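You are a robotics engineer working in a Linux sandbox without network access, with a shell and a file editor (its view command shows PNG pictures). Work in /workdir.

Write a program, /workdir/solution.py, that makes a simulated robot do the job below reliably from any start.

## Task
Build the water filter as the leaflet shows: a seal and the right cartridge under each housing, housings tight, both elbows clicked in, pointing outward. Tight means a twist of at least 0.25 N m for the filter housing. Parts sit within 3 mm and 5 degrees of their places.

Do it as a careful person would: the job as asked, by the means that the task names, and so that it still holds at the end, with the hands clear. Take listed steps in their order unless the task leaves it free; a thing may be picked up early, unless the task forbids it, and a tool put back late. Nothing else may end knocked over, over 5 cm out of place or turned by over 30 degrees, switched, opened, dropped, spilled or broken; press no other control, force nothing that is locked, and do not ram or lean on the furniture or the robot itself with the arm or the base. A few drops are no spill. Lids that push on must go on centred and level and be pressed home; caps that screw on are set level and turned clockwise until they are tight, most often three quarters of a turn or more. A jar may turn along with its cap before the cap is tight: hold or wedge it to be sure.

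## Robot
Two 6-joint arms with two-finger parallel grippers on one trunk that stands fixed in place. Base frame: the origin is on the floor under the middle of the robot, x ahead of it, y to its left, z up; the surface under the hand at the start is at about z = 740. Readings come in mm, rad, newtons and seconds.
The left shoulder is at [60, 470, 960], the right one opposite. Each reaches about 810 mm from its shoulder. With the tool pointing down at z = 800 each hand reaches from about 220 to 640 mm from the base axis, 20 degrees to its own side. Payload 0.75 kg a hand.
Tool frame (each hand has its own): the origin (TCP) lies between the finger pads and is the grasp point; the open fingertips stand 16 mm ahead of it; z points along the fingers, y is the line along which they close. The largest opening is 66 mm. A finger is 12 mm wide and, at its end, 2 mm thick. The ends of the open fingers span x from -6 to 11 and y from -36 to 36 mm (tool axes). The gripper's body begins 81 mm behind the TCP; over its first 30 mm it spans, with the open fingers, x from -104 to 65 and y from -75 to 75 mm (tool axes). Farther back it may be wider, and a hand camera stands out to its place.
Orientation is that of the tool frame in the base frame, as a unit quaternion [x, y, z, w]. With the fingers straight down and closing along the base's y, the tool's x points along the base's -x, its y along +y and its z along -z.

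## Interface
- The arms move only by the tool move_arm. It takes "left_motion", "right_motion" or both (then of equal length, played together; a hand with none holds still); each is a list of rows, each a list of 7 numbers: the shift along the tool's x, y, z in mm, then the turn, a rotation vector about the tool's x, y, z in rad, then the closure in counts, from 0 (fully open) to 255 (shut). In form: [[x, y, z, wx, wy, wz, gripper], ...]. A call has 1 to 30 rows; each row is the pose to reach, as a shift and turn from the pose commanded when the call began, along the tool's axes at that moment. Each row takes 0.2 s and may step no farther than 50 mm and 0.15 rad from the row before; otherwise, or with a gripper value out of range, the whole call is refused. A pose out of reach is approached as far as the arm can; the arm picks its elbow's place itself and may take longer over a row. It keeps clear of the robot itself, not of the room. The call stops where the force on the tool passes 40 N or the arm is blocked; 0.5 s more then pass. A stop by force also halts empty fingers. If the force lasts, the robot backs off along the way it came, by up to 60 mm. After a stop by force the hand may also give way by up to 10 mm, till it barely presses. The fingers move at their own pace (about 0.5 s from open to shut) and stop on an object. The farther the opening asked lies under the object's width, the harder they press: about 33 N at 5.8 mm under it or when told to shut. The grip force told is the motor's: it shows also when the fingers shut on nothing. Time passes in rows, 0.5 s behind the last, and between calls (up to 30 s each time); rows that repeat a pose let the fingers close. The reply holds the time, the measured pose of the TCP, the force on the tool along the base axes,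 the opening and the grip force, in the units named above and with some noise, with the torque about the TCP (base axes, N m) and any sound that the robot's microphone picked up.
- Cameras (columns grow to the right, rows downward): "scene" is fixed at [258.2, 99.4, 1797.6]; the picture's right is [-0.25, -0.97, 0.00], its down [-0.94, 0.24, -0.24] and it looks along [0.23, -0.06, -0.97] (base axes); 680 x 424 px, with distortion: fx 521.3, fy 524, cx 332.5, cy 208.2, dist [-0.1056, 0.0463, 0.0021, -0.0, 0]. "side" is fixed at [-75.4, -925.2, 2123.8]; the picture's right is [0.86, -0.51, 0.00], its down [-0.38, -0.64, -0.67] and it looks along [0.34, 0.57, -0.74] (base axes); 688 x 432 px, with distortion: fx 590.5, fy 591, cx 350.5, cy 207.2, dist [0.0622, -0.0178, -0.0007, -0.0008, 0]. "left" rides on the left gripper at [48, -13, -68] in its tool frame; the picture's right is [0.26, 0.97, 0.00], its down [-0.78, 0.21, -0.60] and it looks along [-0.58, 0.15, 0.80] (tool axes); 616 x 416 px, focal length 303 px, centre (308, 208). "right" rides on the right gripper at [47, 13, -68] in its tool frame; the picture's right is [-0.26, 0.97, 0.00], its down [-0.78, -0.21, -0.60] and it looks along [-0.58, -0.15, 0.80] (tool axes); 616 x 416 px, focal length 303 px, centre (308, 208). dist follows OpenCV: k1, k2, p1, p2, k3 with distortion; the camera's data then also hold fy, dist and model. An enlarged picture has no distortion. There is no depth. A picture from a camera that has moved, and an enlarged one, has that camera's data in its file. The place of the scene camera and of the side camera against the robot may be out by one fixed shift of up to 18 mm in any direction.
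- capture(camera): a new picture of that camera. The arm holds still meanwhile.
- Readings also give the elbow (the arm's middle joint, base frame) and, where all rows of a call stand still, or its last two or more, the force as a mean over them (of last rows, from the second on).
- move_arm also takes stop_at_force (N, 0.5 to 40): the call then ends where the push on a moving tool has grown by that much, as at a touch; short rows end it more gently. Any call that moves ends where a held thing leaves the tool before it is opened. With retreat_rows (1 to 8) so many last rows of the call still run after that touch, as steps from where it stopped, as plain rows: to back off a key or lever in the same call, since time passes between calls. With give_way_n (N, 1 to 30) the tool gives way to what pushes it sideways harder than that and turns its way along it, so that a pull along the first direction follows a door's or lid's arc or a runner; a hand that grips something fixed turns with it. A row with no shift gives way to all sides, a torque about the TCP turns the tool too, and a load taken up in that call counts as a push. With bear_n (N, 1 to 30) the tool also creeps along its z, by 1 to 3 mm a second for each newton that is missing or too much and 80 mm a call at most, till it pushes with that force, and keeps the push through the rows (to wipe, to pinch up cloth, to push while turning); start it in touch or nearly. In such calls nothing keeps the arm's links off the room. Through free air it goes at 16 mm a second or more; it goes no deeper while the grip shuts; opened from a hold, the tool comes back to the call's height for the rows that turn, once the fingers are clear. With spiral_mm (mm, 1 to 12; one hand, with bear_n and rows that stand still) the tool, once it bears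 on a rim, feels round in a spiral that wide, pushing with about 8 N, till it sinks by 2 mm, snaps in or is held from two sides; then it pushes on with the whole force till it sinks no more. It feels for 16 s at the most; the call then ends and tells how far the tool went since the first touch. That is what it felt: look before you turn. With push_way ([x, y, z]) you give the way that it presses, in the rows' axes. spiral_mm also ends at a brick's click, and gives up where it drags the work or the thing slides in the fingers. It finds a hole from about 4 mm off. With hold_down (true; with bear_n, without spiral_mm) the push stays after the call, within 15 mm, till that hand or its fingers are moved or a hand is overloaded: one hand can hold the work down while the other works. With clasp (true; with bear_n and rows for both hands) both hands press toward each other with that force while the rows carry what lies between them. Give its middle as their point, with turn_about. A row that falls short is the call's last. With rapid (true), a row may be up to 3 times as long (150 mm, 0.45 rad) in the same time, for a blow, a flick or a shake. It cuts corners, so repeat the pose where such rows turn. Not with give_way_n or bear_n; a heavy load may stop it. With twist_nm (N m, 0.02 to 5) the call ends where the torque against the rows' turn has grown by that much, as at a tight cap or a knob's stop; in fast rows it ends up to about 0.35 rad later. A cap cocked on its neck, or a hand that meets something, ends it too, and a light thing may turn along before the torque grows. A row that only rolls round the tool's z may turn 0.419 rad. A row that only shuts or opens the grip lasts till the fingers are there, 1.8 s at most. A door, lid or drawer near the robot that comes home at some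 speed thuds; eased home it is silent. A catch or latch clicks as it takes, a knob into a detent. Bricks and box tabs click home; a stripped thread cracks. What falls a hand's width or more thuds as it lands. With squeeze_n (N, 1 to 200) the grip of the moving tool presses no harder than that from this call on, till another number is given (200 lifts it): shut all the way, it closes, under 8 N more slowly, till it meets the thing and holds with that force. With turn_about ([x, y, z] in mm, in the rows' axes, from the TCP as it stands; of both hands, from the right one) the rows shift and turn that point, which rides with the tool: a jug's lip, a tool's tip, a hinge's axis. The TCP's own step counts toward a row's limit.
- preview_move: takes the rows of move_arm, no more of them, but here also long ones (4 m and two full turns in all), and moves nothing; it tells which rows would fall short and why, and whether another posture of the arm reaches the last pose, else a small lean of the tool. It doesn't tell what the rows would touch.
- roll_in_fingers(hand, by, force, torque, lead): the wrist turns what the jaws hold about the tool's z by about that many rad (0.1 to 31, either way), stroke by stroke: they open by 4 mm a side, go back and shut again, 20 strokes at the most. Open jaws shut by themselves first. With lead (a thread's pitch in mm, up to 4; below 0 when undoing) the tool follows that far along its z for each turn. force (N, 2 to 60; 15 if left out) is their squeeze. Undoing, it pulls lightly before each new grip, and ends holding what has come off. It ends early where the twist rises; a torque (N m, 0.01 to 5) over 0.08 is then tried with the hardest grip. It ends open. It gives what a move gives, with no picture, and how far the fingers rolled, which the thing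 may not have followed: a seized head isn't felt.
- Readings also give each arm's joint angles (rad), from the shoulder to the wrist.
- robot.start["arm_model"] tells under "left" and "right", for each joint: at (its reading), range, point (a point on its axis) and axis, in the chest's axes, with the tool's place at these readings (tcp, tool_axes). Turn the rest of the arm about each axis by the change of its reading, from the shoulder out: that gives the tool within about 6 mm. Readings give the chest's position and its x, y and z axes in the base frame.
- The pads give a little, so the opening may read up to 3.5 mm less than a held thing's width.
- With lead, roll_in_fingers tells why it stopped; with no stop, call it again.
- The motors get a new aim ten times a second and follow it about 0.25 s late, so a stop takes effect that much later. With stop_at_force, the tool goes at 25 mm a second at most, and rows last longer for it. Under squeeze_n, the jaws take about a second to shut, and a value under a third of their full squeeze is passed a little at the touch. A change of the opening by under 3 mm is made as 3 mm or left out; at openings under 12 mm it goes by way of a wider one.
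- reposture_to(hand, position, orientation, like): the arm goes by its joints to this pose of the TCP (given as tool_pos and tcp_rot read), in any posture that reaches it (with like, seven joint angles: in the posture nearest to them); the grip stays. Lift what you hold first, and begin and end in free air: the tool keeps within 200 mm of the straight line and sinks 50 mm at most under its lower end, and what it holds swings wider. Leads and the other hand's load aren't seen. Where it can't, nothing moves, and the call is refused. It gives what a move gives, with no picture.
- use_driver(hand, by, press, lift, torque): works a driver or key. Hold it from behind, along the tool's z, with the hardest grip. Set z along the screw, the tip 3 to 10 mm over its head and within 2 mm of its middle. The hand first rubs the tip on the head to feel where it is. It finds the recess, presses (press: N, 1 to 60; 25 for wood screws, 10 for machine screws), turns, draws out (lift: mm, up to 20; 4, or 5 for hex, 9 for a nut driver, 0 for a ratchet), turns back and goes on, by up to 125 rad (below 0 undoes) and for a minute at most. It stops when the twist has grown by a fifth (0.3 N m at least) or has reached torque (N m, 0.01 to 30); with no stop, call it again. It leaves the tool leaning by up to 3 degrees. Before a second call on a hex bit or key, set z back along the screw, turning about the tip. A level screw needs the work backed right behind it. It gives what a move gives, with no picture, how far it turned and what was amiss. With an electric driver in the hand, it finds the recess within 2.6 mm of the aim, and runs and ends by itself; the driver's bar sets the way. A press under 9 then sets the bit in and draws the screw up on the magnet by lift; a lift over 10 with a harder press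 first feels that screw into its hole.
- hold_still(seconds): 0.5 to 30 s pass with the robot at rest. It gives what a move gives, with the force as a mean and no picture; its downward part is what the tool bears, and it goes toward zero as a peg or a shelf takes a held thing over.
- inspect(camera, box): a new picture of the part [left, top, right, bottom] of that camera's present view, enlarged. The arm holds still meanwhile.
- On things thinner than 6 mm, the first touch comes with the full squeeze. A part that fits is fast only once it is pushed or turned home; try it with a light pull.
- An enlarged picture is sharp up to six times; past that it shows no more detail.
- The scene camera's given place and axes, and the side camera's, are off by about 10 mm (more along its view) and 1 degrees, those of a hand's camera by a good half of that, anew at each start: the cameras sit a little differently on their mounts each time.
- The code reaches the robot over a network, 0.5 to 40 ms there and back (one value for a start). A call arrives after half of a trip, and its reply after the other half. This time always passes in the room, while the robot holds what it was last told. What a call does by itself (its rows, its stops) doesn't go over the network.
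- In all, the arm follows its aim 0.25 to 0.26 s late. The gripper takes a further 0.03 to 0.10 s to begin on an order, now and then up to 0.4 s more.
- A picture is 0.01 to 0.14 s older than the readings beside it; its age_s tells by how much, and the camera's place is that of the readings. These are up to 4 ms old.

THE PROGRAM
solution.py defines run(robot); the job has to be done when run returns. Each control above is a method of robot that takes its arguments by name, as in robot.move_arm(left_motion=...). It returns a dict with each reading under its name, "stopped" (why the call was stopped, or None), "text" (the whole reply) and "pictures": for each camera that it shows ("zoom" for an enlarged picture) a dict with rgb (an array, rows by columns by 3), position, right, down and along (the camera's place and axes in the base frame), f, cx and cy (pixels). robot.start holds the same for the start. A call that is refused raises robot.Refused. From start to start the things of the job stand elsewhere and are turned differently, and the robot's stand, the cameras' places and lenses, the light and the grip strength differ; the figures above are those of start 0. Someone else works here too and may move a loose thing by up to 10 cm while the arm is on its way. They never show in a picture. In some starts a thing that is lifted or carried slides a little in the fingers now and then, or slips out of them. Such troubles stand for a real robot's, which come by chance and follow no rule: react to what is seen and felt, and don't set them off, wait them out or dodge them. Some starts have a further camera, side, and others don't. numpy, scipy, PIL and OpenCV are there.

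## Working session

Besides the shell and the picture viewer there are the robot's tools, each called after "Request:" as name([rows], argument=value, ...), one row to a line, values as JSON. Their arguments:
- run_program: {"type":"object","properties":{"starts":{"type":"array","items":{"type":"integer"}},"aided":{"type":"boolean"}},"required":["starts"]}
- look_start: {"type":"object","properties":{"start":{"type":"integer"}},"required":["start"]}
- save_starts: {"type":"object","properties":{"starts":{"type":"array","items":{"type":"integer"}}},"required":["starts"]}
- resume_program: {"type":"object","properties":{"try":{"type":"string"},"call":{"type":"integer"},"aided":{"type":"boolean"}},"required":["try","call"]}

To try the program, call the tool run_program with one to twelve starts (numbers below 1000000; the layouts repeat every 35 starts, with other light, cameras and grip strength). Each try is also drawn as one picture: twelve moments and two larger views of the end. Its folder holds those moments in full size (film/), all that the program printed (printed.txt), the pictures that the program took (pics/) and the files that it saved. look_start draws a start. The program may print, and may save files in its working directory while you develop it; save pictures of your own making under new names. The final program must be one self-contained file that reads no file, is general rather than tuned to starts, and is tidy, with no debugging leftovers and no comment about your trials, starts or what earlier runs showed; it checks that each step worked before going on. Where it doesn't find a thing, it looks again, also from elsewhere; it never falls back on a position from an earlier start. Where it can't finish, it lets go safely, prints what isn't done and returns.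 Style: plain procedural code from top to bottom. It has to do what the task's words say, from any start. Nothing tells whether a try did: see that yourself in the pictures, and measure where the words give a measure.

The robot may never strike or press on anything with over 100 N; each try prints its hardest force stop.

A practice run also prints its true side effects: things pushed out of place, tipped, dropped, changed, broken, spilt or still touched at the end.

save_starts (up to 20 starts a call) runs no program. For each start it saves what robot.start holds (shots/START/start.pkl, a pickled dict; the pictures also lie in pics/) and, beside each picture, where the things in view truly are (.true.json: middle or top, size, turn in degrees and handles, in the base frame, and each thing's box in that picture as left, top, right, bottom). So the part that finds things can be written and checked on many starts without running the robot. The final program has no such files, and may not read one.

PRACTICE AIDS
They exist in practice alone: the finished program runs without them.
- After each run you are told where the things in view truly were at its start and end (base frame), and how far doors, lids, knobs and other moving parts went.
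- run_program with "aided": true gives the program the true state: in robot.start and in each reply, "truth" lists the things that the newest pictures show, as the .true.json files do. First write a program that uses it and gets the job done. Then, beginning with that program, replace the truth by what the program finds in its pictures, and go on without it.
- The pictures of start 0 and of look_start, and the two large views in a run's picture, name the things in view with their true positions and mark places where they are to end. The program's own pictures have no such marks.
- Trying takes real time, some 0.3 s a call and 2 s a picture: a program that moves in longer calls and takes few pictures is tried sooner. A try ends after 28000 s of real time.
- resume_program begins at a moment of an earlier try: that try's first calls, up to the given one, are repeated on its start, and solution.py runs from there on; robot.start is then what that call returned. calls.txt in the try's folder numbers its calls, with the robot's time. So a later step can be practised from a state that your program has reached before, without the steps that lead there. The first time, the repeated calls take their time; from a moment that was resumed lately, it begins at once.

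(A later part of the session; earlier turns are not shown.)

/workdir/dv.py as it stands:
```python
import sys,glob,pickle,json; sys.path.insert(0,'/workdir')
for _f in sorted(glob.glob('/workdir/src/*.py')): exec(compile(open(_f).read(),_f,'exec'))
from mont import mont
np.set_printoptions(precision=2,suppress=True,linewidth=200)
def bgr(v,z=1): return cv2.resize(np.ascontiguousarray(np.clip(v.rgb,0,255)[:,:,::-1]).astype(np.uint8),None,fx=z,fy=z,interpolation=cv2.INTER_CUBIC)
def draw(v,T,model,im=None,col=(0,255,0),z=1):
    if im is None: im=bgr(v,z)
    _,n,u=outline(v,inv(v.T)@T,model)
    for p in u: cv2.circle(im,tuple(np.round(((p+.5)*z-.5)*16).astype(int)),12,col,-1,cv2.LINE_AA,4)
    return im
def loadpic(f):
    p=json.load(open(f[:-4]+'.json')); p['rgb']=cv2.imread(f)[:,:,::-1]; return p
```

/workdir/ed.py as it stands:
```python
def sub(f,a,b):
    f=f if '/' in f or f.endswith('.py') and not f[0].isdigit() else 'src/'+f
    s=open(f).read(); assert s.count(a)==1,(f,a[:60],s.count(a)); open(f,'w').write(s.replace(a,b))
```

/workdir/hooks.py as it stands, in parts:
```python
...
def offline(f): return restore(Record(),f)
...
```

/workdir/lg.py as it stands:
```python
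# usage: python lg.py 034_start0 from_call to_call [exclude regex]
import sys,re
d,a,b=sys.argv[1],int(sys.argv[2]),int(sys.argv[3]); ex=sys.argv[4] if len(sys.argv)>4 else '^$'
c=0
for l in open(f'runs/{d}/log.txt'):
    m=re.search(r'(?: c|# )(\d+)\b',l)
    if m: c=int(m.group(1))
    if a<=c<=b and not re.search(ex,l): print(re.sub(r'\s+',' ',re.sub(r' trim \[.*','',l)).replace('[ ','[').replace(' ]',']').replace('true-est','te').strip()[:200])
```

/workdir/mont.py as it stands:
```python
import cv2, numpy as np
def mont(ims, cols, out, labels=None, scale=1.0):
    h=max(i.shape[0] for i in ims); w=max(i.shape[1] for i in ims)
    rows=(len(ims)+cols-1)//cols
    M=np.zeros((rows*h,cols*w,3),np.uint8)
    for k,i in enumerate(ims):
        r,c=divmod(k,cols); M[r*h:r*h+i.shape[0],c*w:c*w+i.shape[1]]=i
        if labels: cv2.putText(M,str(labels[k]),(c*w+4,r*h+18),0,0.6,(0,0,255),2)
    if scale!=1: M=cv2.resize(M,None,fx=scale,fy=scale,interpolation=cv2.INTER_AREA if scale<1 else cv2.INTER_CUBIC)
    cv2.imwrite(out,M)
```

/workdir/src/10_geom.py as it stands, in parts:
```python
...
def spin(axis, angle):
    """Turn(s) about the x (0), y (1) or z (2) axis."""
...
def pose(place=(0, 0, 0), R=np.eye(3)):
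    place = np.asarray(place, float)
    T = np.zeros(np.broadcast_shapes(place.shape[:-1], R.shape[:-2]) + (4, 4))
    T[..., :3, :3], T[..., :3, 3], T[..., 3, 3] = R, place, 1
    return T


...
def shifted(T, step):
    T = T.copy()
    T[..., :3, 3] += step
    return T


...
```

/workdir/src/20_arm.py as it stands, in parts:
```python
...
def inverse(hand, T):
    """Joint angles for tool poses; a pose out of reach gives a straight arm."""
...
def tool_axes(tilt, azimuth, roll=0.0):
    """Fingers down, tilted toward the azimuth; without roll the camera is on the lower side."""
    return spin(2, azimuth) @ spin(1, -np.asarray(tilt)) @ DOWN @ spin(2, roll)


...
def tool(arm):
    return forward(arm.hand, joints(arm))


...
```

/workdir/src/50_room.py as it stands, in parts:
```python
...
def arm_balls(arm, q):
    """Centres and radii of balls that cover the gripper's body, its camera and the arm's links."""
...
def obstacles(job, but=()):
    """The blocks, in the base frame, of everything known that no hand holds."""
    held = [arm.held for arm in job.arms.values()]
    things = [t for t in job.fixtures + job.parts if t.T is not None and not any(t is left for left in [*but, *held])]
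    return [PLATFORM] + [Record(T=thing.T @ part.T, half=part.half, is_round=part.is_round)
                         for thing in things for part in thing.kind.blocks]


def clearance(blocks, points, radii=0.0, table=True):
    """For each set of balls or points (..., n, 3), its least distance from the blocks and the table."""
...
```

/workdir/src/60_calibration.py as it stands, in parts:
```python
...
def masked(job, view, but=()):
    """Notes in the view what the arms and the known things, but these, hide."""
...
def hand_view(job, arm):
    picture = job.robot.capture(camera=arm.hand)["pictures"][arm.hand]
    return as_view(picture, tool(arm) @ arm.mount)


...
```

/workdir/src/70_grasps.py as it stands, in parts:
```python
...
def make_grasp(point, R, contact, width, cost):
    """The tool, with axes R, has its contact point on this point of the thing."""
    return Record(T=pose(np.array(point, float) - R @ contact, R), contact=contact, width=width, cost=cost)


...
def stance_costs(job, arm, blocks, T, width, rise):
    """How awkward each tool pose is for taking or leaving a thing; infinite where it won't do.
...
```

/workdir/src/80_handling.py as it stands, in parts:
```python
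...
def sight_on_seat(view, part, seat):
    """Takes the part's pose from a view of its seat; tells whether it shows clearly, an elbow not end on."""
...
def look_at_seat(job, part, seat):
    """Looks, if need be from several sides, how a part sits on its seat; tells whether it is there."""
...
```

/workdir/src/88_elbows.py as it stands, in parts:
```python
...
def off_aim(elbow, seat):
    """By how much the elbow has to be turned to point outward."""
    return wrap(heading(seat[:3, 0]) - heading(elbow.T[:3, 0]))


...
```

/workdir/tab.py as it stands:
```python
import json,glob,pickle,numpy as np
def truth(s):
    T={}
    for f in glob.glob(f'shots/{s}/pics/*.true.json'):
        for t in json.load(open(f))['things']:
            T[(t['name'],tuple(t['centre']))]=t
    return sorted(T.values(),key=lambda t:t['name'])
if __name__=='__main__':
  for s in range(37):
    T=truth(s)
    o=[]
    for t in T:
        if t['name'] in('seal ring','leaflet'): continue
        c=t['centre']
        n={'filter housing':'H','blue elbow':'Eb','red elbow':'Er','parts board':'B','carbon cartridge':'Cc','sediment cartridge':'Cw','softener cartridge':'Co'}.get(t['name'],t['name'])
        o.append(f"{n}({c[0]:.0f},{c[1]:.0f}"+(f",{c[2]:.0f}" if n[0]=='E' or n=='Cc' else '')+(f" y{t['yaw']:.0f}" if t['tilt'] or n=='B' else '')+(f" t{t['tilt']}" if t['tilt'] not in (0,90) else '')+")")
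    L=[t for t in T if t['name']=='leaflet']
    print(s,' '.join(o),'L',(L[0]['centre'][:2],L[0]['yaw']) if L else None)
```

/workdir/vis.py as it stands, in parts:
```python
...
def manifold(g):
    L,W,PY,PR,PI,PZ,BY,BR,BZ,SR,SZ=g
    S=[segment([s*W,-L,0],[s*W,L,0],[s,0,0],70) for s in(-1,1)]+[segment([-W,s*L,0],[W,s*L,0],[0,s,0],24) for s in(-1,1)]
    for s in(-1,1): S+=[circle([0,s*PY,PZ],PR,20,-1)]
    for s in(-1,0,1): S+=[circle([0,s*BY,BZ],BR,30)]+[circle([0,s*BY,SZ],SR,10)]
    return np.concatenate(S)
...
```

```bash
cd /workdir && cat src/88_elbows.py src/90_main.py; cat hooks.py
```

```text
# ---------------------------------------------------------------- clicking an elbow in
# An elbow swivels in its port only until it has clicked, so it is aimed first and pressed last.

AIMED = np.radians(3.5)
# In these grasps the hand's camera sees the branch from above or from the side, never end on.
SWIVEL_GRASPS = [make_grasp([8 * (k % 2), 0, 18.1], tool_axes(tilt, k * np.pi / 2, roll), [PAD, 0, 10],
                            34 if k % 2 else 18, k % 2 + 2 * (roll == 0))
                 for k in range(4) for tilt in np.radians([20, 25, 30, 40, 50, 60]) for roll in ROLLS if roll or k % 2]


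def off_aim(elbow, seat):
    """By how much the elbow has to be turned to point outward."""
    return wrap(heading(seat[:3, 0]) - heading(elbow.T[:3, 0]))


def plan_swivel(job, elbow, seat):
    """The arm and grasp that can turn the elbow farthest toward its aim, and that turn; or None."""
    error = off_aim(elbow, seat)
    turns = np.linspace(0, error, int(abs(error) / NOTCH) + 2)
    poses = unspun(shifted(seat, 2 * UP), elbow.T) @ pose(R=spin(2, turns))
    blocks, best = obstacles(job, [elbow]), (np.inf, None)
    for arm in job.arms.values():
        for index, grasp in enumerate(SWIVEL_GRASPS):
            costs = stance_costs(job, arm, blocks, poses @ grasp.T, grasp.width, 20)
            costs[1:][np.abs(np.diff(inverse(arm.hand, poses @ grasp.T), axis=0)).max(1) > 0.6] = np.inf
            costs = np.maximum.accumulate(costs) + 10 * np.abs(error - turns) + 4 * (turns != error) + grasp.cost
            costs[0] = np.inf
            cost = costs.min() + 3 * elbow.failed.get((arm.hand, "swivel", index), 0)
            if cost < best[0]:
                best = (cost, Record(arm=arm, grasp=grasp, turn=turns[costs.argmin()], key=(arm.hand, "swivel", index)))
    return best[1]


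def is_loose(job, arm):
    """Tells by a light pull whether the gripped elbow still comes out of its port."""
    start = tool(arm)
    lift(job, arm, 7)
    return tool(arm)[2, 3] - start[2, 3] > 3.3


def swivel(job, arm, stance, centre, turn):
    """Turns the gripped elbow about its port, step by step and a little lifted."""
    for angle in np.linspace(0, turn, int(abs(turn) / 0.2) + 3):
        T = turned(shifted(stance, 3 * UP), spin(2, angle), centre)
        if follow(job, arm, [inverse(arm.hand, T)], 0.5, 0):
            return
        correct(arm, difference(T, tool(arm)))


def press_home(job, arm):
    """Presses the gripped elbow down, ever harder, till it clicks; tells whether it then stands a light pull."""
    for force in (7, 12, 16, 20, 24, 27, 30, 32, 34):
        if bear(job, arm, force * UP) or "snap" in job.report or not holds(arm):
            break
    follow(job, arm, [joints(arm)], 0.3)
    return holds(arm) and not is_loose(job, arm)


def pull_out(job, arm, goal):
    """Pulls an elbow that has clicked in pointing amiss out of its port, and sets it in again."""
    start = tool(arm)
    for force in range(6, 34, 3):
        halted = bear(job, arm, -force * UP)
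        if halted or tool(arm)[2, 3] - start[2, 3] > 8:
            break
    follow(job, arm, [joints(arm)], 0.3)
    if tool(arm)[2, 3] - start[2, 3] < 8:
        return True
    lift(job, arm, 20)
    return set_down(job, arm, goal)


def click_in(job, elbow, seat, goal):
    """Aims an elbow that stands in its port and clicks it in; tells whether it is fast and points outward."""
    for _ in range(7):
        move = plan_swivel(job, elbow, seat)
        if move is None:
            return False
        arm, grasp, before = move.arm, move.grasp, unspun(shifted(seat, 2 * UP), elbow.T)
        elbow.failed[move.key] = elbow.failed.get(move.key, 0) + 1
        if not come_before(job, arm, before @ grasp.T):
            continue
        if not sight_on_seat(masked(job, hand_view(job, arm), [elbow]), elbow, seat):
            if not look_at_seat(job, elbow, seat):
                return False
            continue
        elbow.T = unspun(pose(elbow.T[:3, 3]), elbow.T)
        error, as_planned = off_aim(elbow, seat), abs(off_aim(elbow, before)) < 0.2
        if as_planned and not take_hold(job, arm, elbow, grasp, elbow.T @ grasp.T):
            continue
        elbow.failed[move.key] -= 1
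        if not as_planned:
            continue
        stance = tool(arm)
        if not is_loose(job, arm):
            elbow.fast = abs(error) < AIMED
            if not elbow.fast and not pull_out(job, arm, goal):
                put_aside(job, arm)
                return False
        else:
            swivel(job, arm, stance, elbow.T[:3, 3], np.clip(error, -abs(move.turn) - 0.2, abs(move.turn) + 0.2))
            elbow.fast = abs(error) < 2 * AIMED and press_home(job, arm)
        let_go(job, arm)
        if elbow.T is None:
            return False
        if elbow.fast:
            seen = sight_on_seat(masked(job, hand_view(job, arm), [elbow]), elbow, seat)
            if not seen and not look_at_seat(job, elbow, seat):
                return False
            if abs(off_aim(elbow, seat)) < AIMED:
                return True
    return False


# ---------------------------------------------------------------- the job

TRIES = 12    # for each step, stopovers included


def list_steps(job):
    """The leaflet's steps in their order; the manifold's y axis points to its red inlet."""
    def step(stage, kind, y, z, place, turn=0.0):
        return Record(stage=stage, kind=kind, seat=job.manifold.T @ pose([0, y, z], spin(2, turn)), part=None, tries=0,
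                      name=f"{kind.name} at the {place}")
    stations = [(-PITCH, "outlet end"), (0, "middle"), (PITCH, "inlet end")]
    return ([step(0, SEAL, y, 0, place) for y, place in stations[::-1]]
            + [step(1, kind, y, BOSS, place) for kind, (y, place) in zip(CARTRIDGES[::-1], stations)]
            + [step(2, HOUSING, y, THREAD_END, place) for y, place in stations]
            + [step(3, ELBOWS[0], PORT, COLLAR, "inlet", np.pi / 2), step(3, ELBOWS[1], -PORT, COLLAR, "outlet", -np.pi / 2)])


def goal_of(step):
    """Where the fingers let go of the step's part."""
    if step.kind is SEAL:
        return make_goal(shifted(step.seat, (BOSS + 2.5) * UP), (30, 0), 1, 4)
    if step.kind is HOUSING:
        return make_goal(shifted(step.seat, (THREAD_START - THREAD_END) * UP), (130, 112, 10, -5), 3, 3.5)
    if step.kind in ELBOWS:
        return make_goal(shifted(step.seat, 5 * UP), (34, 21, 14, 0), 2, 5, aimed=True)
    return make_goal(step.seat, (42, 24, -3), 2, 13)


def is_on(part, step):
    """Whether the part is on the step's seat, though perhaps not home yet."""
    return (part.T is not None and part.kind is step.kind and lean(part.T) < 0.12
            and norm(part.T[:2, 3] - step.seat[:2, 3]) < 5 and abs(part.T[2, 3] - step.seat[2, 3]) < 14)


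def is_home(part, step):
    error = difference(part.T, step.seat)
    return norm(error[:2]) < 2.8 and error[2] < 2.5 and lean(part.T) < 0.07


def carry(job, part, leg):
    """Takes a part along one leg of its way; tells whether it was let go at the end of the whole way."""
    arm = leg.arm
    part.failed[leg.key] = part.failed.get(leg.key, 0) + 1
    if not pick(job, part, leg):
        return False
    if not set_down(job, arm, leg.goal):
        put_aside(job, arm)
        return False
    part.failed[leg.key] -= 1
    if leg.goal.final and part.kind is HOUSING:
        part.T = leg.goal.T
        stroke(job, arm, part, 12)
    let_go(job, arm)
    if part.T is not None and not leg.goal.final and not look_at(job, arm, part):
        part.T = None
    return leg.goal.final


def fasten(job, part, step):
    """Finishes the step for a part that is on its seat; tells whether it is then as it should be."""
    if part.kind in ELBOWS:
        return click_in(job, part, step.seat, goal_of(step))
    tight = part.kind is not HOUSING or screw_on(job, part)
    home = look_at_seat(job, part, step.seat) and is_home(part, step) and tight
    part.fast = home and part.kind is HOUSING
    return home


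def attempt(job, steps, step):
    """One try at a step: finds a part for it, moves that part on and, once it is there, fastens it."""
    spare = [p for p in job.parts if p.kind is step.kind and not any(p is s.part for s in steps)]
    for part in spare:
        if is_on(part, step) and fasten(job, part, step):
            step.part = part
            return
    free = [p for p in spare if p.T is not None and not any(is_on(p, s) for s in steps if s is not step)]
    if not free:
        lost = [p for p in spare if p.T is None]
        if lost and not look_at_seat(job, lost[0], step.seat):
            look_around(job, lost)
        return
    for part in sorted(free, key=lambda p: (not is_on(p, step), sum(p.failed.values()) // 2,
                                            norm(middle(p) - job.manifold.T[:3, 3]))):
        leg = None if is_on(part, step) and part.kind is HOUSING else plan(job, part, goal_of(step))
        if leg is not None:
            if carry(job, part, leg):
                if part.T is None or part.kind is HOUSING:
                    part.T = goal_of(step).T
                step.part = part if fasten(job, part, step) else None
            return


def next_step(steps):
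    """The step to try now; a later stage waits till the earlier ones are complete."""
    for step in steps:
        if step.part is not None and step.part.T is None:
            step.part = None
    todo = [s for s in steps if s.part is None]
    ready = [s for s in todo if s.stage == todo[0].stage and s.tries < TRIES]
    return min(ready, key=lambda s: s.tries // 4, default=None)


def set_up(job):
    """Clears the view, finds the things and calibrates both arms; tells whether all that worked."""
    for arm in job.arms.values():
        follow(job, arm, [joints(arm) - [0, 0.25, 0, 0, 0, 0], parked(arm.hand)])
    for _ in range(3):
        view = table_view(job)
        if find_manifold(job, view):
            search(job, view, WORK_AREA.mean(0), np.ptp(WORK_AREA, axis=0)[:2] / 2)
            return all(calibrate_arm(job, arm) and park(job, arm) for arm in job.arms.values())
    return False


def run(robot):
    job = make_job(robot)
    if not set_up(job):
        print("Nothing is built: the manifold could not be measured.")
        return
    steps = list_steps(job)
    while True:
        survey(job)
        step = next_step(steps)
        if step is None:
            break
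        step.tries += 1
        attempt(job, steps, step)
    missing = [step.name for step in steps if step.part is None]
    print("Not done: " + "; ".join(missing) if missing else "The filter is built.")
"""dev instrumentation: logs calls, draws fits; save/restore job state for resume_program"""
from dv import *
import dv,time,os
N=dict(calls=0,pic=0,sv=0); LIMIT=[2200]; TRUTH=[None]; T0=time.time(); VERB=[False]; JOB=[None]
def L(*a):
    with open('log.txt','a') as f: print(*a,file=f)
def tilt(T): return np.degrees(lean(T))
class Proxy:
    def __init__(s,r): s.r=r; s.start=r.start; s.Refused=r.Refused; s.t=0; s.wait=0
    def __getattr__(s,n):
        f=getattr(s.r,n)
        def g(**k):
            N['calls']+=1; assert N['calls']<LIMIT[0]
            t0=time.time()
            try: r=f(**k)
            except s.Refused as e: L('   # REFUSED',N['calls'],e); raise
            s.wait+=time.time()-t0; s.t=r.get('time_s',s.t); s.last=r
            if r.get('truth'): TRUTH[0]=r['truth']
            if n in('move_arm','hold_still'):
                extra=[l for l in r['text'].split('\n') if not l.startswith(('left_','right_','chest','time_s')) and l.strip() and 'joints allow' not in l]
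                extra=[l for l in extra if l!=r['stopped'] and not l.startswith('stops so')]
                if extra or r['stopped']: L('   #',N['calls'],(r['stopped'] or '').split(';')[0],extra)
            return r
        return g
def near_truth(kind,T):
    if not TRUTH[0]: return ''
    c={'seal':[0,0,2],'housing':[0,0,71]}.get(kind.name,[8,0,6.15] if 'elbow' in kind.name else [0,0,51]); p=apply(T,c)
    tt=[t for t in TRUTH[0] if kind.name in t['name']]
    if not tt: return ''
    t=min(tt,key=lambda t:norm(np.array(t['centre'])-p)); return f"| true-est {(np.array(t['centre'])-p).round(1)} tilt {t['tilt']} yaw {t['yaw']}"
def wrapf(name,after,before=None):
    f=getattr(dv,name)
    def g(*a,**k):
        if before: before(*a,**k)
        r=f(*a,**k); after(r,*a,**k); return r
    setattr(dv,name,g)
def pack(view): return Record(**{**vars(view),'rgb':cv2.imencode('.png',np.clip(view.rgb,0,255).astype(np.uint8))[1],'channels':{},'hidden':None if view.hidden is None else cv2.imencode('.png',np.clip(view.hidden*6,0,65000).astype(np.uint16))[1]})
def unpack(v): return Record(**{**vars(v),'rgb':cv2.imdecode(v.rgb,-1).astype(np.float32),'channels':{},'hidden':None if v.hidden is None else cv2.imdecode(v.hidden,-1).astype(np.float32)/6})
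def loadfit(f):
    v,n,*rest=pickle.load(open(f,'rb')); return (unpack(v),KINDS[n],*rest)
def _fit(r,view,kind,poses,moves,prior,cov):
    N['pic']+=1; im=draw(view,prior,kind.model,col=(0,0,255)); im=draw(view,r.T,kind.model,im)
    cv2.putText(im,f"c{N['calls']} {kind.name} {r.share:.2f} {r.count}",(120,16),0,.55,(0,255,255),2); cv2.imwrite(f"fit{N['pic']:03d}.jpg",im)
    pickle.dump((pack(view),kind.name,poses,moves,prior,cov,r,sys._getframe(2).f_code.co_name,near_truth(kind,r.T)),open(f"fit{N['pic']:03d}.pkl",'wb'))
    d=difference(r.T,prior); L(f"  fit{N['pic']} c{N['calls']} {sys._getframe(2).f_code.co_name} share {r.share:.2f} n {r.count} moved",(apply(r.T,kind.middle)-apply(prior,kind.middle)).round(1),np.degrees(d[3:]).round(1),'lean %.1f'%tilt(r.T),'hd %.1f'%np.degrees(heading(r.T[:3,0])) if kind in ELBOWS else '',near_truth(kind,r.T))
def _presearch(job,view,*a):
    N['missing']=[t for t in job.fixtures[1:]+job.parts if t.T is None]
def _search(r,job,view,*a):
    if not N['missing']: return
    N['sv']+=1; view.hidden=None; im=bgr(view)
    for t in job.fixtures+job.parts:
        if t.T is not None: draw(view,t.T,t.kind.model,im,(0,0,255) if any(t is m for m in N['missing']) else (0,255,0))
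    cv2.imwrite(f"sv{N['sv']:02d}.jpg",im); pickle.dump(pack(view),open(f"sv{N['sv']:02d}.pkl",'wb'))
    L(f"search{N['sv']} c{N['calls']}",[(t.kind.name,None if t.T is None else (middle(t).round().tolist(),round(float(likeness(view,t.kind,t.T)),2))) for t in N['missing']])
def install():
    wrapf('make_job',lambda r,*a:JOB.__setitem__(0,r))
    wrapf('fit_near',_fit); wrapf('search',_search,_presearch)
    wrapf('glide',lambda r,job,arm,s,goal,*a,**k:L(f"  glide c{N['calls']} short %.1f"%r,(difference(goal,tool(arm))*[1,1,1,57,57,57]).round(1),'F',arm.wrench[:3],*(['STALL clear %.1f'%clearance(obstacles(job),*arm_balls(arm,joints(arm)))] if r>3.5 else [])))
    wrapf('correct',lambda r,arm,e:VERB[0] and L("      err",e*[1,1,1,57,57,57],arm.way))
    wrapf('set_opening',lambda r,job,arm,w,**k:w==0 and L(f"  shut c{N['calls']} ->",arm.width,job.robot.last[arm.hand+'_grasp_force']))
    wrapf('travel',lambda r,job,arm,g:r or (L('  TRAVEL FAILED',arm.hand,joints(arm),g),setattr(job,'dbg',(arm.hand,g)),save(job,f"tf{N['calls']}")))
    wrapf('plan',lambda r,job,t,g:L(f" plan c{N['calls']}",t.kind.name,middle(t).round(),'lean %.0f'%tilt(t.T),r and f"{r.arm.hand} tilt {np.degrees(np.arccos(-r.grasp.T[2,2])):.0f} w {r.grasp.width} roll {r.grasp.T[2,0]>0} cost {r.cost:.1f} to {r.goal.T[:3,3].round()} final {r.goal.final}"))
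    wrapf('look_out',lambda r,job,arm,tg,*a,**k:L(f"  look_out c{N['calls']} {arm.hand}",r,((tool(arm)@arm.mount)[:3,3]-tg).round()))
    wrapf('stroke',lambda r,job,arm,h,n:L(f"  stroke c{N['calls']} {np.degrees(r[0]):.0f} of {6*(n-1)}",r[1],(tool(arm)[:3,3]-h.T[:3,3]).round(1),job.robot.last[arm.hand+'_wrist_torque'],job.robot.last[arm.hand+'_wrist_force']))
    wrapf('nip_up',lambda r,job,arm,h:L(f"  nip c{N['calls']}",r,arm.wrench))
    wrapf('plan_stroke',lambda r,*a:L(' plan_stroke',r and (r[0].hand,round(180-tilt(r[1])),r[1][2,0]>0,r[2])))
    wrapf('plan_swivel',lambda r,job,e,seat:L(' plan_swivel err %.1f'%np.degrees(off_aim(e,seat)),r and (r.arm.hand,round(180-tilt(r.grasp.T)),r.grasp.width,bool(r.grasp.T[2,0]>0),round(np.degrees(r.turn)))))
    wrapf('is_loose',lambda r,job,arm:L(f"  is_loose c{N['calls']}",r,round(tool(arm)[2,3]-N['z'],1),job.robot.last[arm.hand+'_wrist_force']),lambda job,arm:N.__setitem__('z',tool(arm)[2,3]))
    wrapf('bear',lambda r,job,arm,f:L(f"  bear c{N['calls']}",f[2],r,arm.wrench,(tool(arm)@arm.hold)[:3,3].round(1),'hd %.1f'%np.degrees(heading((tool(arm)@arm.hold)[:3,0])),arm.width,near_truth(arm.held.kind,tool(arm)@arm.hold)))
    wrapf('is_gone',lambda r,job,v,t:r and L('  GONE',t.kind.name,middle(t).round()))
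    wrapf('calibrate_arm',lambda r,job,arm:L(f"calibrate c{N['calls']} {arm.hand}",r,'mount %.2f'%arm.mount_share,(arm.offsets*1e3).round(),job.manifold.T[:3,3].round(1),sum(s.hand==arm.hand for s in job.sightings)))
    for n in ('screw_on','pick','set_down','lower','put_aside','press_home','pull_out','click_in','look_around','fasten'):
        wrapf(n,lambda r,*a,n=n:L(f" {n} c{N['calls']}",r))
    def pre(job,steps,step):
        L(f"ATTEMPT {step.name} try {step.tries} c{N['calls']} t{job.robot.t:.0f} real {time.time()-T0:.0f} waited {job.robot.wait:.0f}"); job.steps=steps; save(job,f"a{N['calls']}",False)
    wrapf('attempt',lambda *a:None,pre)
KINDS={k.name:k for k in PARTS+[BASE,BOARD,LEAFLET]}
def save(job,tag,say=True):
    r,job.robot=job.robot,None; things=job.parts+job.fixtures+getattr(job,'steps',[])
    for t in things: t.kind=t.kind.name
    pickle.dump(job,open(f'state_{tag}.pkl','wb')); job.robot=r
    if not os.path.exists('start.pkl'): pickle.dump(r.start,open('start.pkl','wb'))
    for t in things: t.kind=KINDS[t.kind]
    if say: L(f"== state {tag} at call {N['calls']}")
def restore(robot,f):
    job=pickle.load(open(f,'rb'))
    job,start=job if isinstance(job,tuple) else (job,pickle.load(open(os.path.dirname(f)+'/start.pkl','rb')))
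    job.robot=robot; robot.start=start
    for t in job.parts+job.fixtures+getattr(job,'steps',[]): t.kind=KINDS[t.kind]
    for t in job.parts+job.fixtures:
        for k,v in vars(make_thing(None)).items(): vars(t).setdefault(k,v)
    return job
def offline(f): return restore(Record(),f)
def main(robot):
    robot=Proxy(robot)
    try: dv.run(robot)
    finally: L(f"END c{N['calls']} t{robot.t:.0f} real {time.time()-T0:.0f} waited {robot.wait:.0f} cpu {time.process_time():.0f}")
```

```bash
cd /workdir && python lg.py 035_start2 790 875 'glide|look_out' | cut -c1-220; echo ------; python lg.py 035_start25 770 890 'glide|look_out' | cut -c1-220; ls runs/035_start2/state_a8* runs/035_start25/state_a8*
```

```text
shut c790 -> 16.7 32.9
is_loose c791 True 6.6 [1.4, 1.0, -6.1]
bear c795 7.0 False [-1.3 -1.5 3.5 -0.06 0.12 -0.07] [483.2 248.5 786.5] hd 90.2 16.7 | te [-2.2 0.5 1.4] tilt 0 yaw -90.0
bear c796 12.0 False [-4.2 1.4 10.3 -0.03 -0.21 -0.07] [482.3 248.2 783.5] hd 90.3 16.7 | te [-2.3 -0.2 0.3] tilt 0 yaw -90.0
bear c797 16.0 False [-2.9 0.4 18.2 -0.12 -0.29 0.06] [482.3 248.2 783.3] hd 90.2 16.7 | te [-3.3 -0.1 0.5] tilt 0 yaw -90.0
# 798 ['heard: snap']
bear c798 20.0 False [8.8 -1.4 19.4 0.01 0.01 -0.03] [482.9 248. 782.3] hd 90.4 16.7 | te [-2.8 0. 0.5] tilt 0 yaw -90.0
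is_loose c800 False 0.2 [7.5, -4.0, -14.7]
press_home c800 True
fit65 c804 fit_at_seat share 0.98 n 130 moved [0.5 0.2 -1.9] [-0.7 0.4 0.2] lean 0.8 hd 90.2 | te [-2.9 -0.2 -0.4] tilt 0 yaw -90.0
click_in c804 True
fasten c804 True
ATTEMPT blue elbow at the outlet try 1 c809 t1450 real 1898 waited 1725
plan c809 blue elbow [515. -389. 748.] lean 89 right tilt 70 w 34 roll False cost 7.0 to [482. -48. 788.] final True
fit66 c811 look_at share 0.87 n 124 moved [-0.9 -1.7 -0.] [0.1 -0.5 -0.3] lean 90.5 hd -69.1 | te [-1.7 0.1 0.2] tilt 90 yaw -69.0
shut c819 -> 33.0 33.0
pick c820 True
fit67 c824 look_at_load share 0.85 n 90 moved [-0. -0.5 -2.1] [0.1 0.4 0.2] lean 0.5 hd -174.8 | te [-2.4 -0.4 -1.] tilt 0 yaw -175.0
fit68 c830 look_at_load share 0.85 n 90 moved [-0. -0.1 0.] [0.1 0.1 0.] lean 0.3 hd -174.9 | te [-1.7 0.1 -1.1] tilt 0 yaw -175.0
lower c841 True
set_down c841 True
plan_swivel err 84.9 ('right', 30, 34, True, 28)
fit69 c848 fit_at_seat share 0.98 n 105 moved [-0.1 -0.8 -1.2] [0.4 -0.6 3.2] lean 0.8 hd -176.9 | te [-2.4 -0.1 -0.1] tilt 0 yaw -176.0
shut c856 -> 33.0 32.7
is_loose c857 True 5.7 [5.2, 2.5, -5.5]
plan_swivel err 47.4 None
click_in c866 False
fasten c866 False
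ATTEMPT blue elbow at the outlet try 2 c871 t1545 real 2020 waited 1844
plan_swivel err 47.4 None
click_in c871 False
fasten c871 False
plan c871 blue elbow [480. -52. 800.] lean 0 None
ATTEMPT blue elbow at the outlet try 3 c875 t1545 real 2028 waited 1849
plan_swivel err 47.4 None
click_in c875 False
fasten c875 False
plan c875 blue elbow [480. -52. 800.] lean 0 None
------
shut c776 -> 42.9 33.2
pick c777 True
lower c786 True
set_down c786 True
fit54 c790 look_at share 0.99 n 143 moved [-0.6 -0.6 -0.] [-0.1 0.3 -0.4] lean 90.2 hd -30.5 | te [2.5 -0.6 0.3] tilt 90 yaw 150.0
ATTEMPT red elbow at the inlet try 2 c795 t1405 real 1840 waited 1667
plan c795 red elbow [302. -59. 749.] lean 90 left tilt 60 w 34 roll False cost 5.3 to [477. 48. 788.] final True
fit55 c798 look_at share 1.00 n 142 moved [-0.7 -0.3 -0.] [-0.2 0.6 -0.1] lean 90.5 hd -30.6 | te [3.2 -0.3 0.3] tilt 90 yaw 150.0
shut c806 -> 33.0 33.0
pick c807 True
fit56 c812 look_at_load share 0.95 n 107 moved [0.1 0.4 0.6] [-0.2 -0.2 0.1] lean 0.2 hd 165.0 | te [3.2 -0.3 -1.] tilt 1 yaw -15.0
fit57 c819 look_at_load share 0.95 n 107 moved [-0.1 -0.2 -0.] [-0.1 0. 0.] lean 0.5 hd 165.1 | te [3.2 -0.2 -1.3] tilt 1 yaw -15.0
lower c826 False
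fit58 c830 look_at_load share 1.00 n 106 moved [0.1 0.5 -0.2] [-0.2 0.3 0.1] lean 0.5 hd 165.2 | te [3. -1.2 -1.3] tilt 1 yaw -15.0
fit59 c841 look_at_load share 1.00 n 106 moved [-0.1 -0.1 0.] [0.1 0.4 0.1] lean 0.3 hd 165.2 | te [3.2 -1. -0.4] tilt 0 yaw -15.0
lower c854 True
set_down c854 True
plan_swivel err -75.3 ('left', 30, 34, True, -23)
fit60 c861 fit_at_seat share 0.99 n 107 moved [0.5 0.2 -0.9] [-0.1 -0.7 -4.4] lean 0.8 hd 165.5 | te [3.5 -0.4 -0.4] tilt 0 yaw -15.0
shut c869 -> 33.0 33.3
is_loose c870 True 4.3 [2.0, -1.6, -5.1]
plan_swivel err -41.4 None
click_in c879 False
fasten c879 False
ATTEMPT red elbow at the inlet try 3 c884 t1528 real 2006 waited 1828
plan_swivel err -41.4 None
click_in c884 False
fasten c884 False
plan c884 red elbow [474. 52. 799.] lean 0 None
ATTEMPT red elbow at the inlet try 4 c888 t1528 real 2013 waited 1832
plan_swivel err -41.4 None
click_in c888 False
fasten c888 False
plan c888 red elbow [474. 52. 799.] lean 0 None
runs/035_start2/state_a809.pkl
runs/035_start2/state_a871.pkl
runs/035_start2/state_a875.pkl
runs/035_start2/state_a879.pkl
runs/035_start2/state_a883.pkl
runs/035_start2/state_a887.pkl
runs/035_start2/state_a891.pkl
runs/035_start2/state_a895.pkl
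runs/035_start2/state_a899.pkl
runs/035_start25/state_a884.pkl
runs/035_start25/state_a888.pkl
runs/035_start25/state_a892.pkl
```

```bash
cd /workdir && cat dv.py sim.py lg.py rep.py sh.py; nproc; free -g | head -2
```

```text
import sys,glob,pickle,json; sys.path.insert(0,'/workdir')
for _f in sorted(glob.glob('/workdir/src/*.py')): exec(compile(open(_f).read(),_f,'exec'))
from mont import mont
np.set_printoptions(precision=2,suppress=True,linewidth=200)
def bgr(v,z=1): return cv2.resize(np.ascontiguousarray(np.clip(v.rgb,0,255)[:,:,::-1]).astype(np.uint8),None,fx=z,fy=z,interpolation=cv2.INTER_CUBIC)
def draw(v,T,model,im=None,col=(0,255,0),z=1):
    if im is None: im=bgr(v,z)
    _,n,u=outline(v,inv(v.T)@T,model)
    for p in u: cv2.circle(im,tuple(np.round(((p+.5)*z-.5)*16).astype(int)),12,col,-1,cv2.LINE_AA,4)
    return im
def loadpic(f):
    p=json.load(open(f[:-4]+'.json')); p['rgb']=cv2.imread(f)[:,:,::-1]; return p
"""offline: jobs built from the truth, to test the planner"""
from dv import *
from tab import truth
import time
MAN=[(478,2),(483,0),(482,100),(472,-15),(485,-12),(470,0),(486,5),(478,-42),(470,0),(475,102),(490,5),(472,2),(465,48),(474,3),(500,-32),(470,108),(483,6),(483,7),(485,50),(480,72),(472,15),(471,-15),(487,-12),(537,50),(483,52),(468,-97),(472,-42),(472,-10),(522,57),(487,88),(463,107),(476,-11),(528,-47),(470,-16),(531,-6)]
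def fake(s,side=1):
    st=pickle.load(open(f'shots/{s}/start.pkl','rb')); job=make_job(Record(start=st))
    for a in job.arms.values(): a.read=parked(a.hand)
    job.manifold.T=pose([*MAN[s],780]); job.fixtures[1].T=pose([MAN[s][0]+190,MAN[s][1]+20,740])
    for t in truth(s):
        n=t['name'].replace('filter ','').replace(' ring','').replace('parts ','')
        for p in job.parts+job.fixtures[2:]:
            if p.kind.name==n and p.T is None:
                c=np.array(t['centre']); y=np.radians(t['yaw'])
                if n=='board': p.T=pose([*c[:2],740],spin(2,y))
                elif t['tilt']==0: p.T=pose([*c[:2],t['foot_top_z'][0]],spin(2,y))
                elif n=='housing': R=spin(2,y)@spin(1,np.pi/2); p.T=pose(c-R@[0,0,71],R)
                else: R=spin(2,y)@spin(0,side*np.pi/2); p.T=pose(c-R@[8,0,6],R)
                break
    return job
def simulate(job,thing,goal):
    out=''
    for k in range(4):
        t0=time.time(); leg=plan(job,thing,goal)
        if leg is None: return out+'NONE'
        tilt=np.degrees(np.arccos(-leg.grasp.T[2,2])); out+=f"{leg.arm.hand[0]}{tilt:.0f}"+(f"({leg.cost:.0f})" if k==0 else '')
        thing.T=leg.goal.T
        if leg.goal is goal: return out
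        out+='>'
if __name__=='__main__':
  for s in map(int,sys.argv[1:]):
    job=fake(s); t0=time.time(); o=[]; used=[]
    for step in list_steps(job):
        c=[p for p in job.parts if p.kind is step.kind and p.T is not None and not any(p is u for u in used)]
        if not c: o.append('?'); continue
        p=min(c,key=lambda p:norm(middle(p)-job.manifold.T[:3,3])); used.append(p)
        o.append(simulate(job,p,goal_of(step))); p.T=step.seat
        if step.kind is HOUSING: f=plan_stroke(job,p); o[-1]+='/%s%d'%(f[0].hand[0],f[2]) if f else '/NOSTROKE'
    print(s,' '.join(o),flush=True)
# usage: python lg.py 034_start0 from_call to_call [exclude regex]
import sys,re
d,a,b=sys.argv[1],int(sys.argv[2]),int(sys.argv[3]); ex=sys.argv[4] if len(sys.argv)>4 else '^$'
c=0
for l in open(f'runs/{d}/log.txt'):
    m=re.search(r'(?: c|# )(\d+)\b',l)
    if m: c=int(m.group(1))
    if a<=c<=b and not re.search(ex,l): print(re.sub(r'\s+',' ',re.sub(r' trim \[.*','',l)).replace('[ ','[').replace(' ]',']').replace('true-est','te').strip()[:200])
# anomaly report: python rep.py 035
import sys,re,glob,os
for d in sorted(glob.glob(f'runs/{sys.argv[1]}*'),key=lambda d:int(d.split('start')[1])):
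    if not os.path.exists(d+'/log.txt'): continue
    out=[]; cur=''; nips=[]
    for l in open(d+'/log.txt'):
        l=re.sub(r'\s+',' ',l).strip(); m=re.search(r'(?: c|# )(\d+)\b',l); c=m.group(1) if m else ''
        if l.startswith('ATTEMPT'):
            w=l.split(); name=w[1][:4]+('E' if 'elbow' in l else '')+'-'+w[w.index('the')+1][:3]; t=w[w.index('try')+1]
            out.append(f'|{name}{t if t!="1" else ""}@{c}')
        elif l.startswith('END'): out.append('|'+l)
        elif l.startswith('plan c') and 'final False' in l: out.append('via')
        elif l.startswith('plan c') and l.endswith('None'): out.append('NOPLAN')
        elif l.startswith('nip'): out.append('n%.2f'%float(l.split()[2]))
        elif l.startswith('#'):
            if 'torque grew' in l or l.endswith("['heard: snap']"): continue
            out.append(f'[{c} '+re.sub(r"stopped in row \d+ |\(the readings.*?\)|[\[\]']|the ",'',l[len(c)+3:])[:70]+']')
        elif re.match(r'(screw_on|pick|set_down|lower|press_home|pull_out|click_in|fasten) c\d+ False',l): out.append(l.split()[0].upper()+c)
        elif re.match(r'(put_aside|look_around|pull_out)',l): out.append(l.split()[0]+c)
        elif l.startswith('TRAVEL'): out.append('TRAVELFAIL')
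        elif l.startswith('GONE'): out.append(l)
        elif l.startswith('search') and 'None' in l: out.append('MISSING:'+','.join(re.findall(r"\('([a-z ]+)', None",l)))
        elif l.startswith('calibrate') and ('False' in l or not l.endswith('6')): out.append(l)
        elif l.startswith('fit') and float(l.split()[4])<0.55: out.append(l.split()[0]+':'+l.split()[4])
    print(d[5:],' '.join(out))
# usage: python sh.py RUNDIR glob cols scale -> v/m.jpg
import sys,glob,cv2,os
from mont import mont
d=sys.argv[1]; fs=[f for g in sys.argv[2].split(',') for f in sorted(glob.glob(f'runs/{d}*/{g}'))]
mont([cv2.imread(f) for f in fs],int(sys.argv[3]),'/workdir/v/m.jpg',[os.path.basename(f)[:-4] for f in fs],float(sys.argv[4]))
2
               total        used        free      shared  buff/cache   available
Mem:               3           0           3           0           0           3
```

```bash
cd /workdir && cat > t30.py <<'E'
from hooks import *
job=offline('runs/035_start2/state_a871.pkl')
e=[p for p in job.parts if p.kind is ELBOWS[1]][0]; seat=job.steps[-1].seat
print(job.manifold.T[:3,3], np.degrees(off_aim(e,seat)))
arm=job.arms['right']; blocks=obstacles(job,[e])
for hd in (-137,-115,-90):
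  print('heading',hd)
  P=pose(shifted(seat,2*UP)[:3,3],spin(2,np.radians(hd)))
  for k in range(4):
    for roll in ROLLS:
      o=[]
      for tilt in (10,20,30,40,50,60,70):
        g=make_grasp([8*(k%2),0,18.1],tool_axes(np.radians(tilt),k*np.pi/2,roll),[PAD,0,10],34 if k%2 else 18,0)
        T=P@g.T; ways=np.array([T,T@pose([0,0,-BACK]),shifted(T,20*UP)]); q=inverse(arm.hand,ways)
        sl=(np.minimum(q-JOINT_LOW,JOINT_HIGH-q)).min(0)
        c=stance_costs(job,arm,blocks,T[None],g.width,20)[0]
        o.append('%5.1f'%c if np.isfinite(c) else (' q%d%s '%(sl.argmin()+1,'-' if (q-JOINT_LOW).min(0)[sl.argmin()]<0 else '+') if sl.min()<0 else ' ptp ' if np.ptp(q,axis=0).max()>1 else 'B%4.0f'%clearance(blocks,*arm_balls(arm,q)).min()))
      print('  k',k,'roll',int(roll>0),' '.join(o))
E
python t30.py
```

```text
[482.41 100.09 780.  ] 47.38341652989046
heading -137
  k 0 roll 0  q3-   q3-   q3-   q3-   q5+   q5+   q5+ 
  k 0 roll 1  q3-   q3-   q3-   q3-   q5+   q5+   q5+ 
  k 1 roll 0  q3-   q3-   q3-   q3-   q2+   q2+   q2+ 
  k 1 roll 1  q3-   q3-   q3-   q3-   q2+   q2+   q2+ 
  k 2 roll 0 B  -0   3.2   1.0  q5-   q5-   q6+   q6+ 
  k 2 roll 1  q6-   q6-   q6-   q5-   q5-   q4-   q4- 
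  k 3 roll 0 B   3   4.9  q3-   q3-   q3-   q2+   q2+ 
  k 3 roll 1 B -10 B  -2  q3-   q3-   q2+   q2+   q2+ 
heading -115
  k 0 roll 0  q3-   q3-   q3-   q3-   q5+   q5+   q5+ 
  k 0 roll 1  q3-   q3-   q3-   q3-   q5+   q5+   q5+ 
  k 1 roll 0 B -18 B -23 B -19 B -17 B  -2 B  11 B  15
  k 1 roll 1 B -18 B -21 B -21 B -16 B  -1 B  12 B  -4
  k 2 roll 0 B -17 B  -7   1.0   3.1   4.3   2.1   3.2
  k 2 roll 1 B  -1   1.2   0.4   3.5   4.2   1.8 B  -4
  k 3 roll 0  q3-   q3-   q3-   q3-   q2+   q2+   q2+ 
  k 3 roll 1  q3-   q3-   q3-   q3-   q2+   q2+   q2+ 
heading -90
  k 0 roll 0  q3-   q3-   q3-   q3-   q3-   q2+   q5+ 
  k 0 roll 1  q3-   q3-   q3-   q3-   q2+   q2+   q5+ 
  k 1 roll 0 B -12 B -13 B  -7 B  10   3.9   2.7   2.4
  k 1 roll 1 B -13 B -14 B  -5 B  11   2.9   2.2 B  -4
  k 2 roll 0 B -22 B -12   1.4   0.5   0.8   1.2   1.6
  k 2 roll 1 B -16 B  -0   0.4   0.5   0.8   2.1 B -12
  k 3 roll 0  q3-   q3-   q3-   q3-   q3-   q2+   q5+ 
  k 3 roll 1  q3-   q3-   q3-   q3-   q2+   q2+   q5+ 
```

```bash
cd /workdir && ls runs/035_start2 | grep -v -e '^fit' -e state_ -e '^sv' ; ls runs/035_start2/film
```

```text
calls.txt
film
film.png
log.txt
pics
printed.txt
solution.py
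start.pkl
00_0s.png
01_76s.png
02_118s.png
03_192s.png
04_273s.png
05_387s.png
06_534s.png
07_745s.png
08_980s.png
09_1213s.png
10_1419s.png
11_1580s.png
```

```bash
cd /workdir && python - <<'E'
from ed import sub
sub('88_elbows.py','''# In these grasps the hand's camera sees the branch from above or from the side, never end on.
SWIVEL_GRASPS = [make_grasp([8 * (k % 2), 0, 18.1], tool_axes(tilt, k * np.pi / 2, roll), [PAD, 0, 10],
                            34 if k % 2 else 18, k % 2 + 2 * (roll == 0))
                 for k in range(4) for tilt in np.radians([20, 25, 30, 40, 50, 60]) for roll in ROLLS if roll or k % 2]
''','''# Grasps cost the more, the less the hand's camera sees of the branch: from above, from the side or end on.
SWIVEL_GRASPS = [make_grasp([8 * (k % 2), 0, 18.1], tool_axes(tilt, k * np.pi / 2, roll), [PAD, 0, 10],
                            34 if k % 2 else 18, k % 2 if roll else 5 - 2 * (k % 2))
                 for k in range(4) for tilt in np.radians([20, 25, 30, 40, 50, 60]) for roll in ROLLS]
''')
sub('88_elbows.py','''    for _ in range(7):
        move = plan_swivel''','''    measured = False
    for _ in range(9):
        move = plan_swivel''')
sub('88_elbows.py','''        if not sight_on_seat(masked(job, hand_view(job, arm), [elbow]), elbow, seat):
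            if not look_at_seat(job, elbow, seat):
                return False
            continue
''','''        if not sight_on_seat(masked(job, hand_view(job, arm), [elbow]), elbow, seat) and not measured:
            measured = look_at_seat(job, elbow, seat)
            if not measured:
                return False
            continue
''')
sub('88_elbows.py','''        stance = tool(arm)
        if not is_loose''','''        stance, measured = tool(arm), False
        if not is_loose''')
E
python rep.py 035 | grep -e start9 -e start23 | cut -c1-2500
```

```text
035_start9 |seal-inl@44 via |seal-inl2@72 SET_DOWN83 SET_DOWN83 put_aside94 GONE seal [296. 90. 742.] |seal-inl3@99 fit5:0.11 fit6:0.29 fit7:0.22 |seal-mid@133 |seal-out@162 |soft-out@191 |carb-mid@231 |sedi-inl@271 fit27:0.21 fit28:0.34 fit29:0.43 FASTEN310 |sedi-inl2@316 via fit30:0.41 fit31:0.44 PICK318 |sedi-inl3@323 PICK336 |sedi-inl4@341 fit34:0.47 PICK343 |sedi-inl5@348 via fit36:0.49 fit37:0.51 PICK350 |sedi-inl6@355 |hous-out@362 fit39:0.51 fit40:0.44 n0.65 n0.73 |hous-mid@465 n0.16 n0.78 |hous-inl@575 n0.69 n0.60 |redE-inl@682 via |redE-inl2@711 |blueE-out@802 PICK812 |blueE-out2@817 PICK829 |blueE-out3@834 via PICK842 |blueE-out4@847 PICK859 |blueE-out5@864 via PICK876 |blueE-out6@881 via PICK890 |blueE-out7@895 PICK907 |blueE-out8@912 via PICK924 |blueE-out9@929 via PICK941 |blueE-out10@946 via PICK958 |blueE-out11@963 PICK975 |blueE-out12@980 via PICK992 |END c997 t1708 real 2227 waited 2021 cpu 129
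035_start23 |seal-inl@45 via |seal-inl2@71 fit4:0.08 fit5:0.18 fit6:0.17 fit7:0.17 FASTEN100 |seal-inl3@103 fit8:0.39 |seal-mid@130 |seal-out@162 FASTEN186 |seal-out2@189 |soft-out@194 [206 (left hand): held thing left tool ] TRAVELFAIL SET_DOWN206 put_aside209 |soft-out2@212 |carb-mid@245 |sedi-inl@282 |hous-out@315 NOPLAN n0.75 |hous-mid@420 n0.82 |hous-inl@525 n0.68 n0.89 |redE-inl@624 via |redE-inl2@650 |blueE-out@757 via PICK759 |blueE-out2@762 via PICK764 |blueE-out3@767 via fit61:0.45 fit62:0.53 PICK769 |blueE-out4@772 via fit63:0.44 PICK774 |blueE-out5@777 via PICK779 |blueE-out6@782 via fit66:0.44 PICK784 |blueE-out7@787 via fit68:0.42 PICK789 |blueE-out8@792 via fit70:0.27 PICK810 GONE blue elbow [ 713. -367. 751.] MISSING:blue elbow |blueE-out9@813 fit72:0.27 fit73:0.23 fit74:0.24 look_around823 MISSING:blue elbow |blueE-out10@825 fit75:0.28 fit76:0.23 fit77:0.25 look_around835 MISSING:blue elbow |blueE-out11@837 fit78:0.24 fit79:0.22 fit80:0.24 look_around847 MISSING:blue elbow |blueE-out12@849 fit81:0.27 fit82:0.24 fit83:0.28 look_around859 MISSING:blue elbow |END c861 t1641 real 2092 waited 1874 cpu 134
```

```bash
cd /workdir && python lg.py 035_start9 802 910 '^ ?pick|ATTEMPT' | cut -c1-190; python sh.py 035_start9 'fit07[0-9].jpg' 4 0.6; ls runs/035_start9/fit*.jpg | tail -14 | xargs -n1 basename | tr '\n' ' '
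```

```text
plan c802 blue elbow [619. -325. 749.] lean 86 right tilt 70 w 34 roll False cost 8.3 to [473. -43. 788.] final True
fit63 c804 look_at share 0.84 n 115 moved [6.2 1.3 1.1] [-3.9 -3.5 5.6] lean 91.7 hd -137.5 | te [4.7 -6.6 0.3] tilt 90 yaw -138.0
glide c809 short 22.7 [0.3 -7.2 -21.8 -0.3 0.8 -0.3] F [0. 0.1 3.1] STALL clear 60.0
plan c817 blue elbow [625. -323. 750.] lean 92 right tilt 60 w 34 roll False cost 7.7 to [473. -43. 788.] final True
fit64 c819 look_at share 0.83 n 117 moved [0.5 -0.6 -1.1] [-5.6 4.6 -0.3] lean 92.7 hd -138.1 | te [4.1 -6.2 0.9] tilt 90 yaw -138.0
glide c826 short 6.6 [-1.1 -4.1 -5.7 -0.2 0.6 -0.4] F [-0.2 2.4 6.9] STALL clear 24.8
plan c834 blue elbow [626. -324. 749.] lean 93 right tilt 90 w 43.7 roll False cost 14.9 to [227. -172. 750.] final False
fit65 c836 look_at share 0.94 n 133 moved [-1.5 0.4 0.7] [1.4 -7.3 1.] lean 96.7 hd -137.9 | te [5.7 -6.6 0.2] tilt 90 yaw -138.0
glide c839 short 34.8 [8.7 4.6 -33.6 -0.1 0.5 -0.2] F [-10.4 -1.2 2.5] STALL clear 60.0
plan c847 blue elbow [624. -324. 749.] lean 97 right tilt 60 w 34 roll True cost 8.5 to [473. -43. 788.] final True
fit66 c849 look_at share 0.84 n 114 moved [2.3 -2.2 1.3] [0.5 9.9 -0.3] lean 89.6 hd -136.7 | te [3.2 -4.4 -0.8] tilt 90 yaw -138.0
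glide c856 short 4.4 [-0.1 -2.6 -3.7 -0.3 0.2 -0.2] F [-0.4 1.5 5.1] STALL clear 23.1
plan c864 blue elbow [627. -326. 751.] lean 90 right tilt 90 w 43.7 roll False cost 15.3 to [227. -172. 750.] final False
fit67 c866 look_at share 0.82 n 117 moved [-2.2 2.4 -0.3] [1. 0.8 0.3] lean 88.3 hd -136.1 | te [5.3 -6.7 -0.4] tilt 90 yaw -138.0
glide c873 short 5.2 [-3.3 1.3 -6.3 -0.2 0.8 0.4] F [-11.8 -3.3 8.5] STALL clear 58.7
plan c881 blue elbow [624. -323. 750.] lean 88 right tilt 90 w 15.7 roll False cost 16.5 to [227. -172. 750.] final False
fit68 c883 look_at share 0.95 n 136 moved [0.2 -0.5 0.3] [0.3 -11.4 1.] lean 96.0 hd -136.6 | te [5.2 -6.2 -0.9] tilt 90 yaw -137.0
glide c887 short 26.5 [6.9 3. -25.4 -0.1 0.3 0.1] F [-9.2 -2.6 2.4] STALL clear 60.0
plan c895 blue elbow [625. -324. 751.] lean 96 right tilt 70 w 34 roll False cost 10.1 to [473. -43. 788.] final True
fit69 c897 look_at share 0.89 n 125 moved [1.5 -0.2 -1.9] [-0.4 4.9 -1.] lean 92.9 hd -137.0 | te [3.8 -6.1 1.1] tilt 90 yaw -137.0
glide c904 short 5.2 [1.9 -3.2 -4. 0.3 -0.2 -0.2] F [-17.1 -6.8 10.4] STALL clear 59.6
fit061.jpg fit062.jpg fit063.jpg fit064.jpg fit065.jpg fit066.jpg fit067.jpg fit068.jpg fit069.jpg fit070.jpg fit071.jpg fit072.jpg fit073.jpg fit074.jpg 
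```

```bash
cd /workdir && python sh.py 035_start9 'fit06[3-8].jpg' 3 0.9; python - <<'E'
import cv2,glob
fs=sorted(glob.glob('/workdir/runs/035_start9/film/*.png')); print(fs[-1],cv2.imread(fs[-1]).shape)
E
```

```text
/workdir/runs/035_start9/film/11_1708s.png (400, 640, 3)
```

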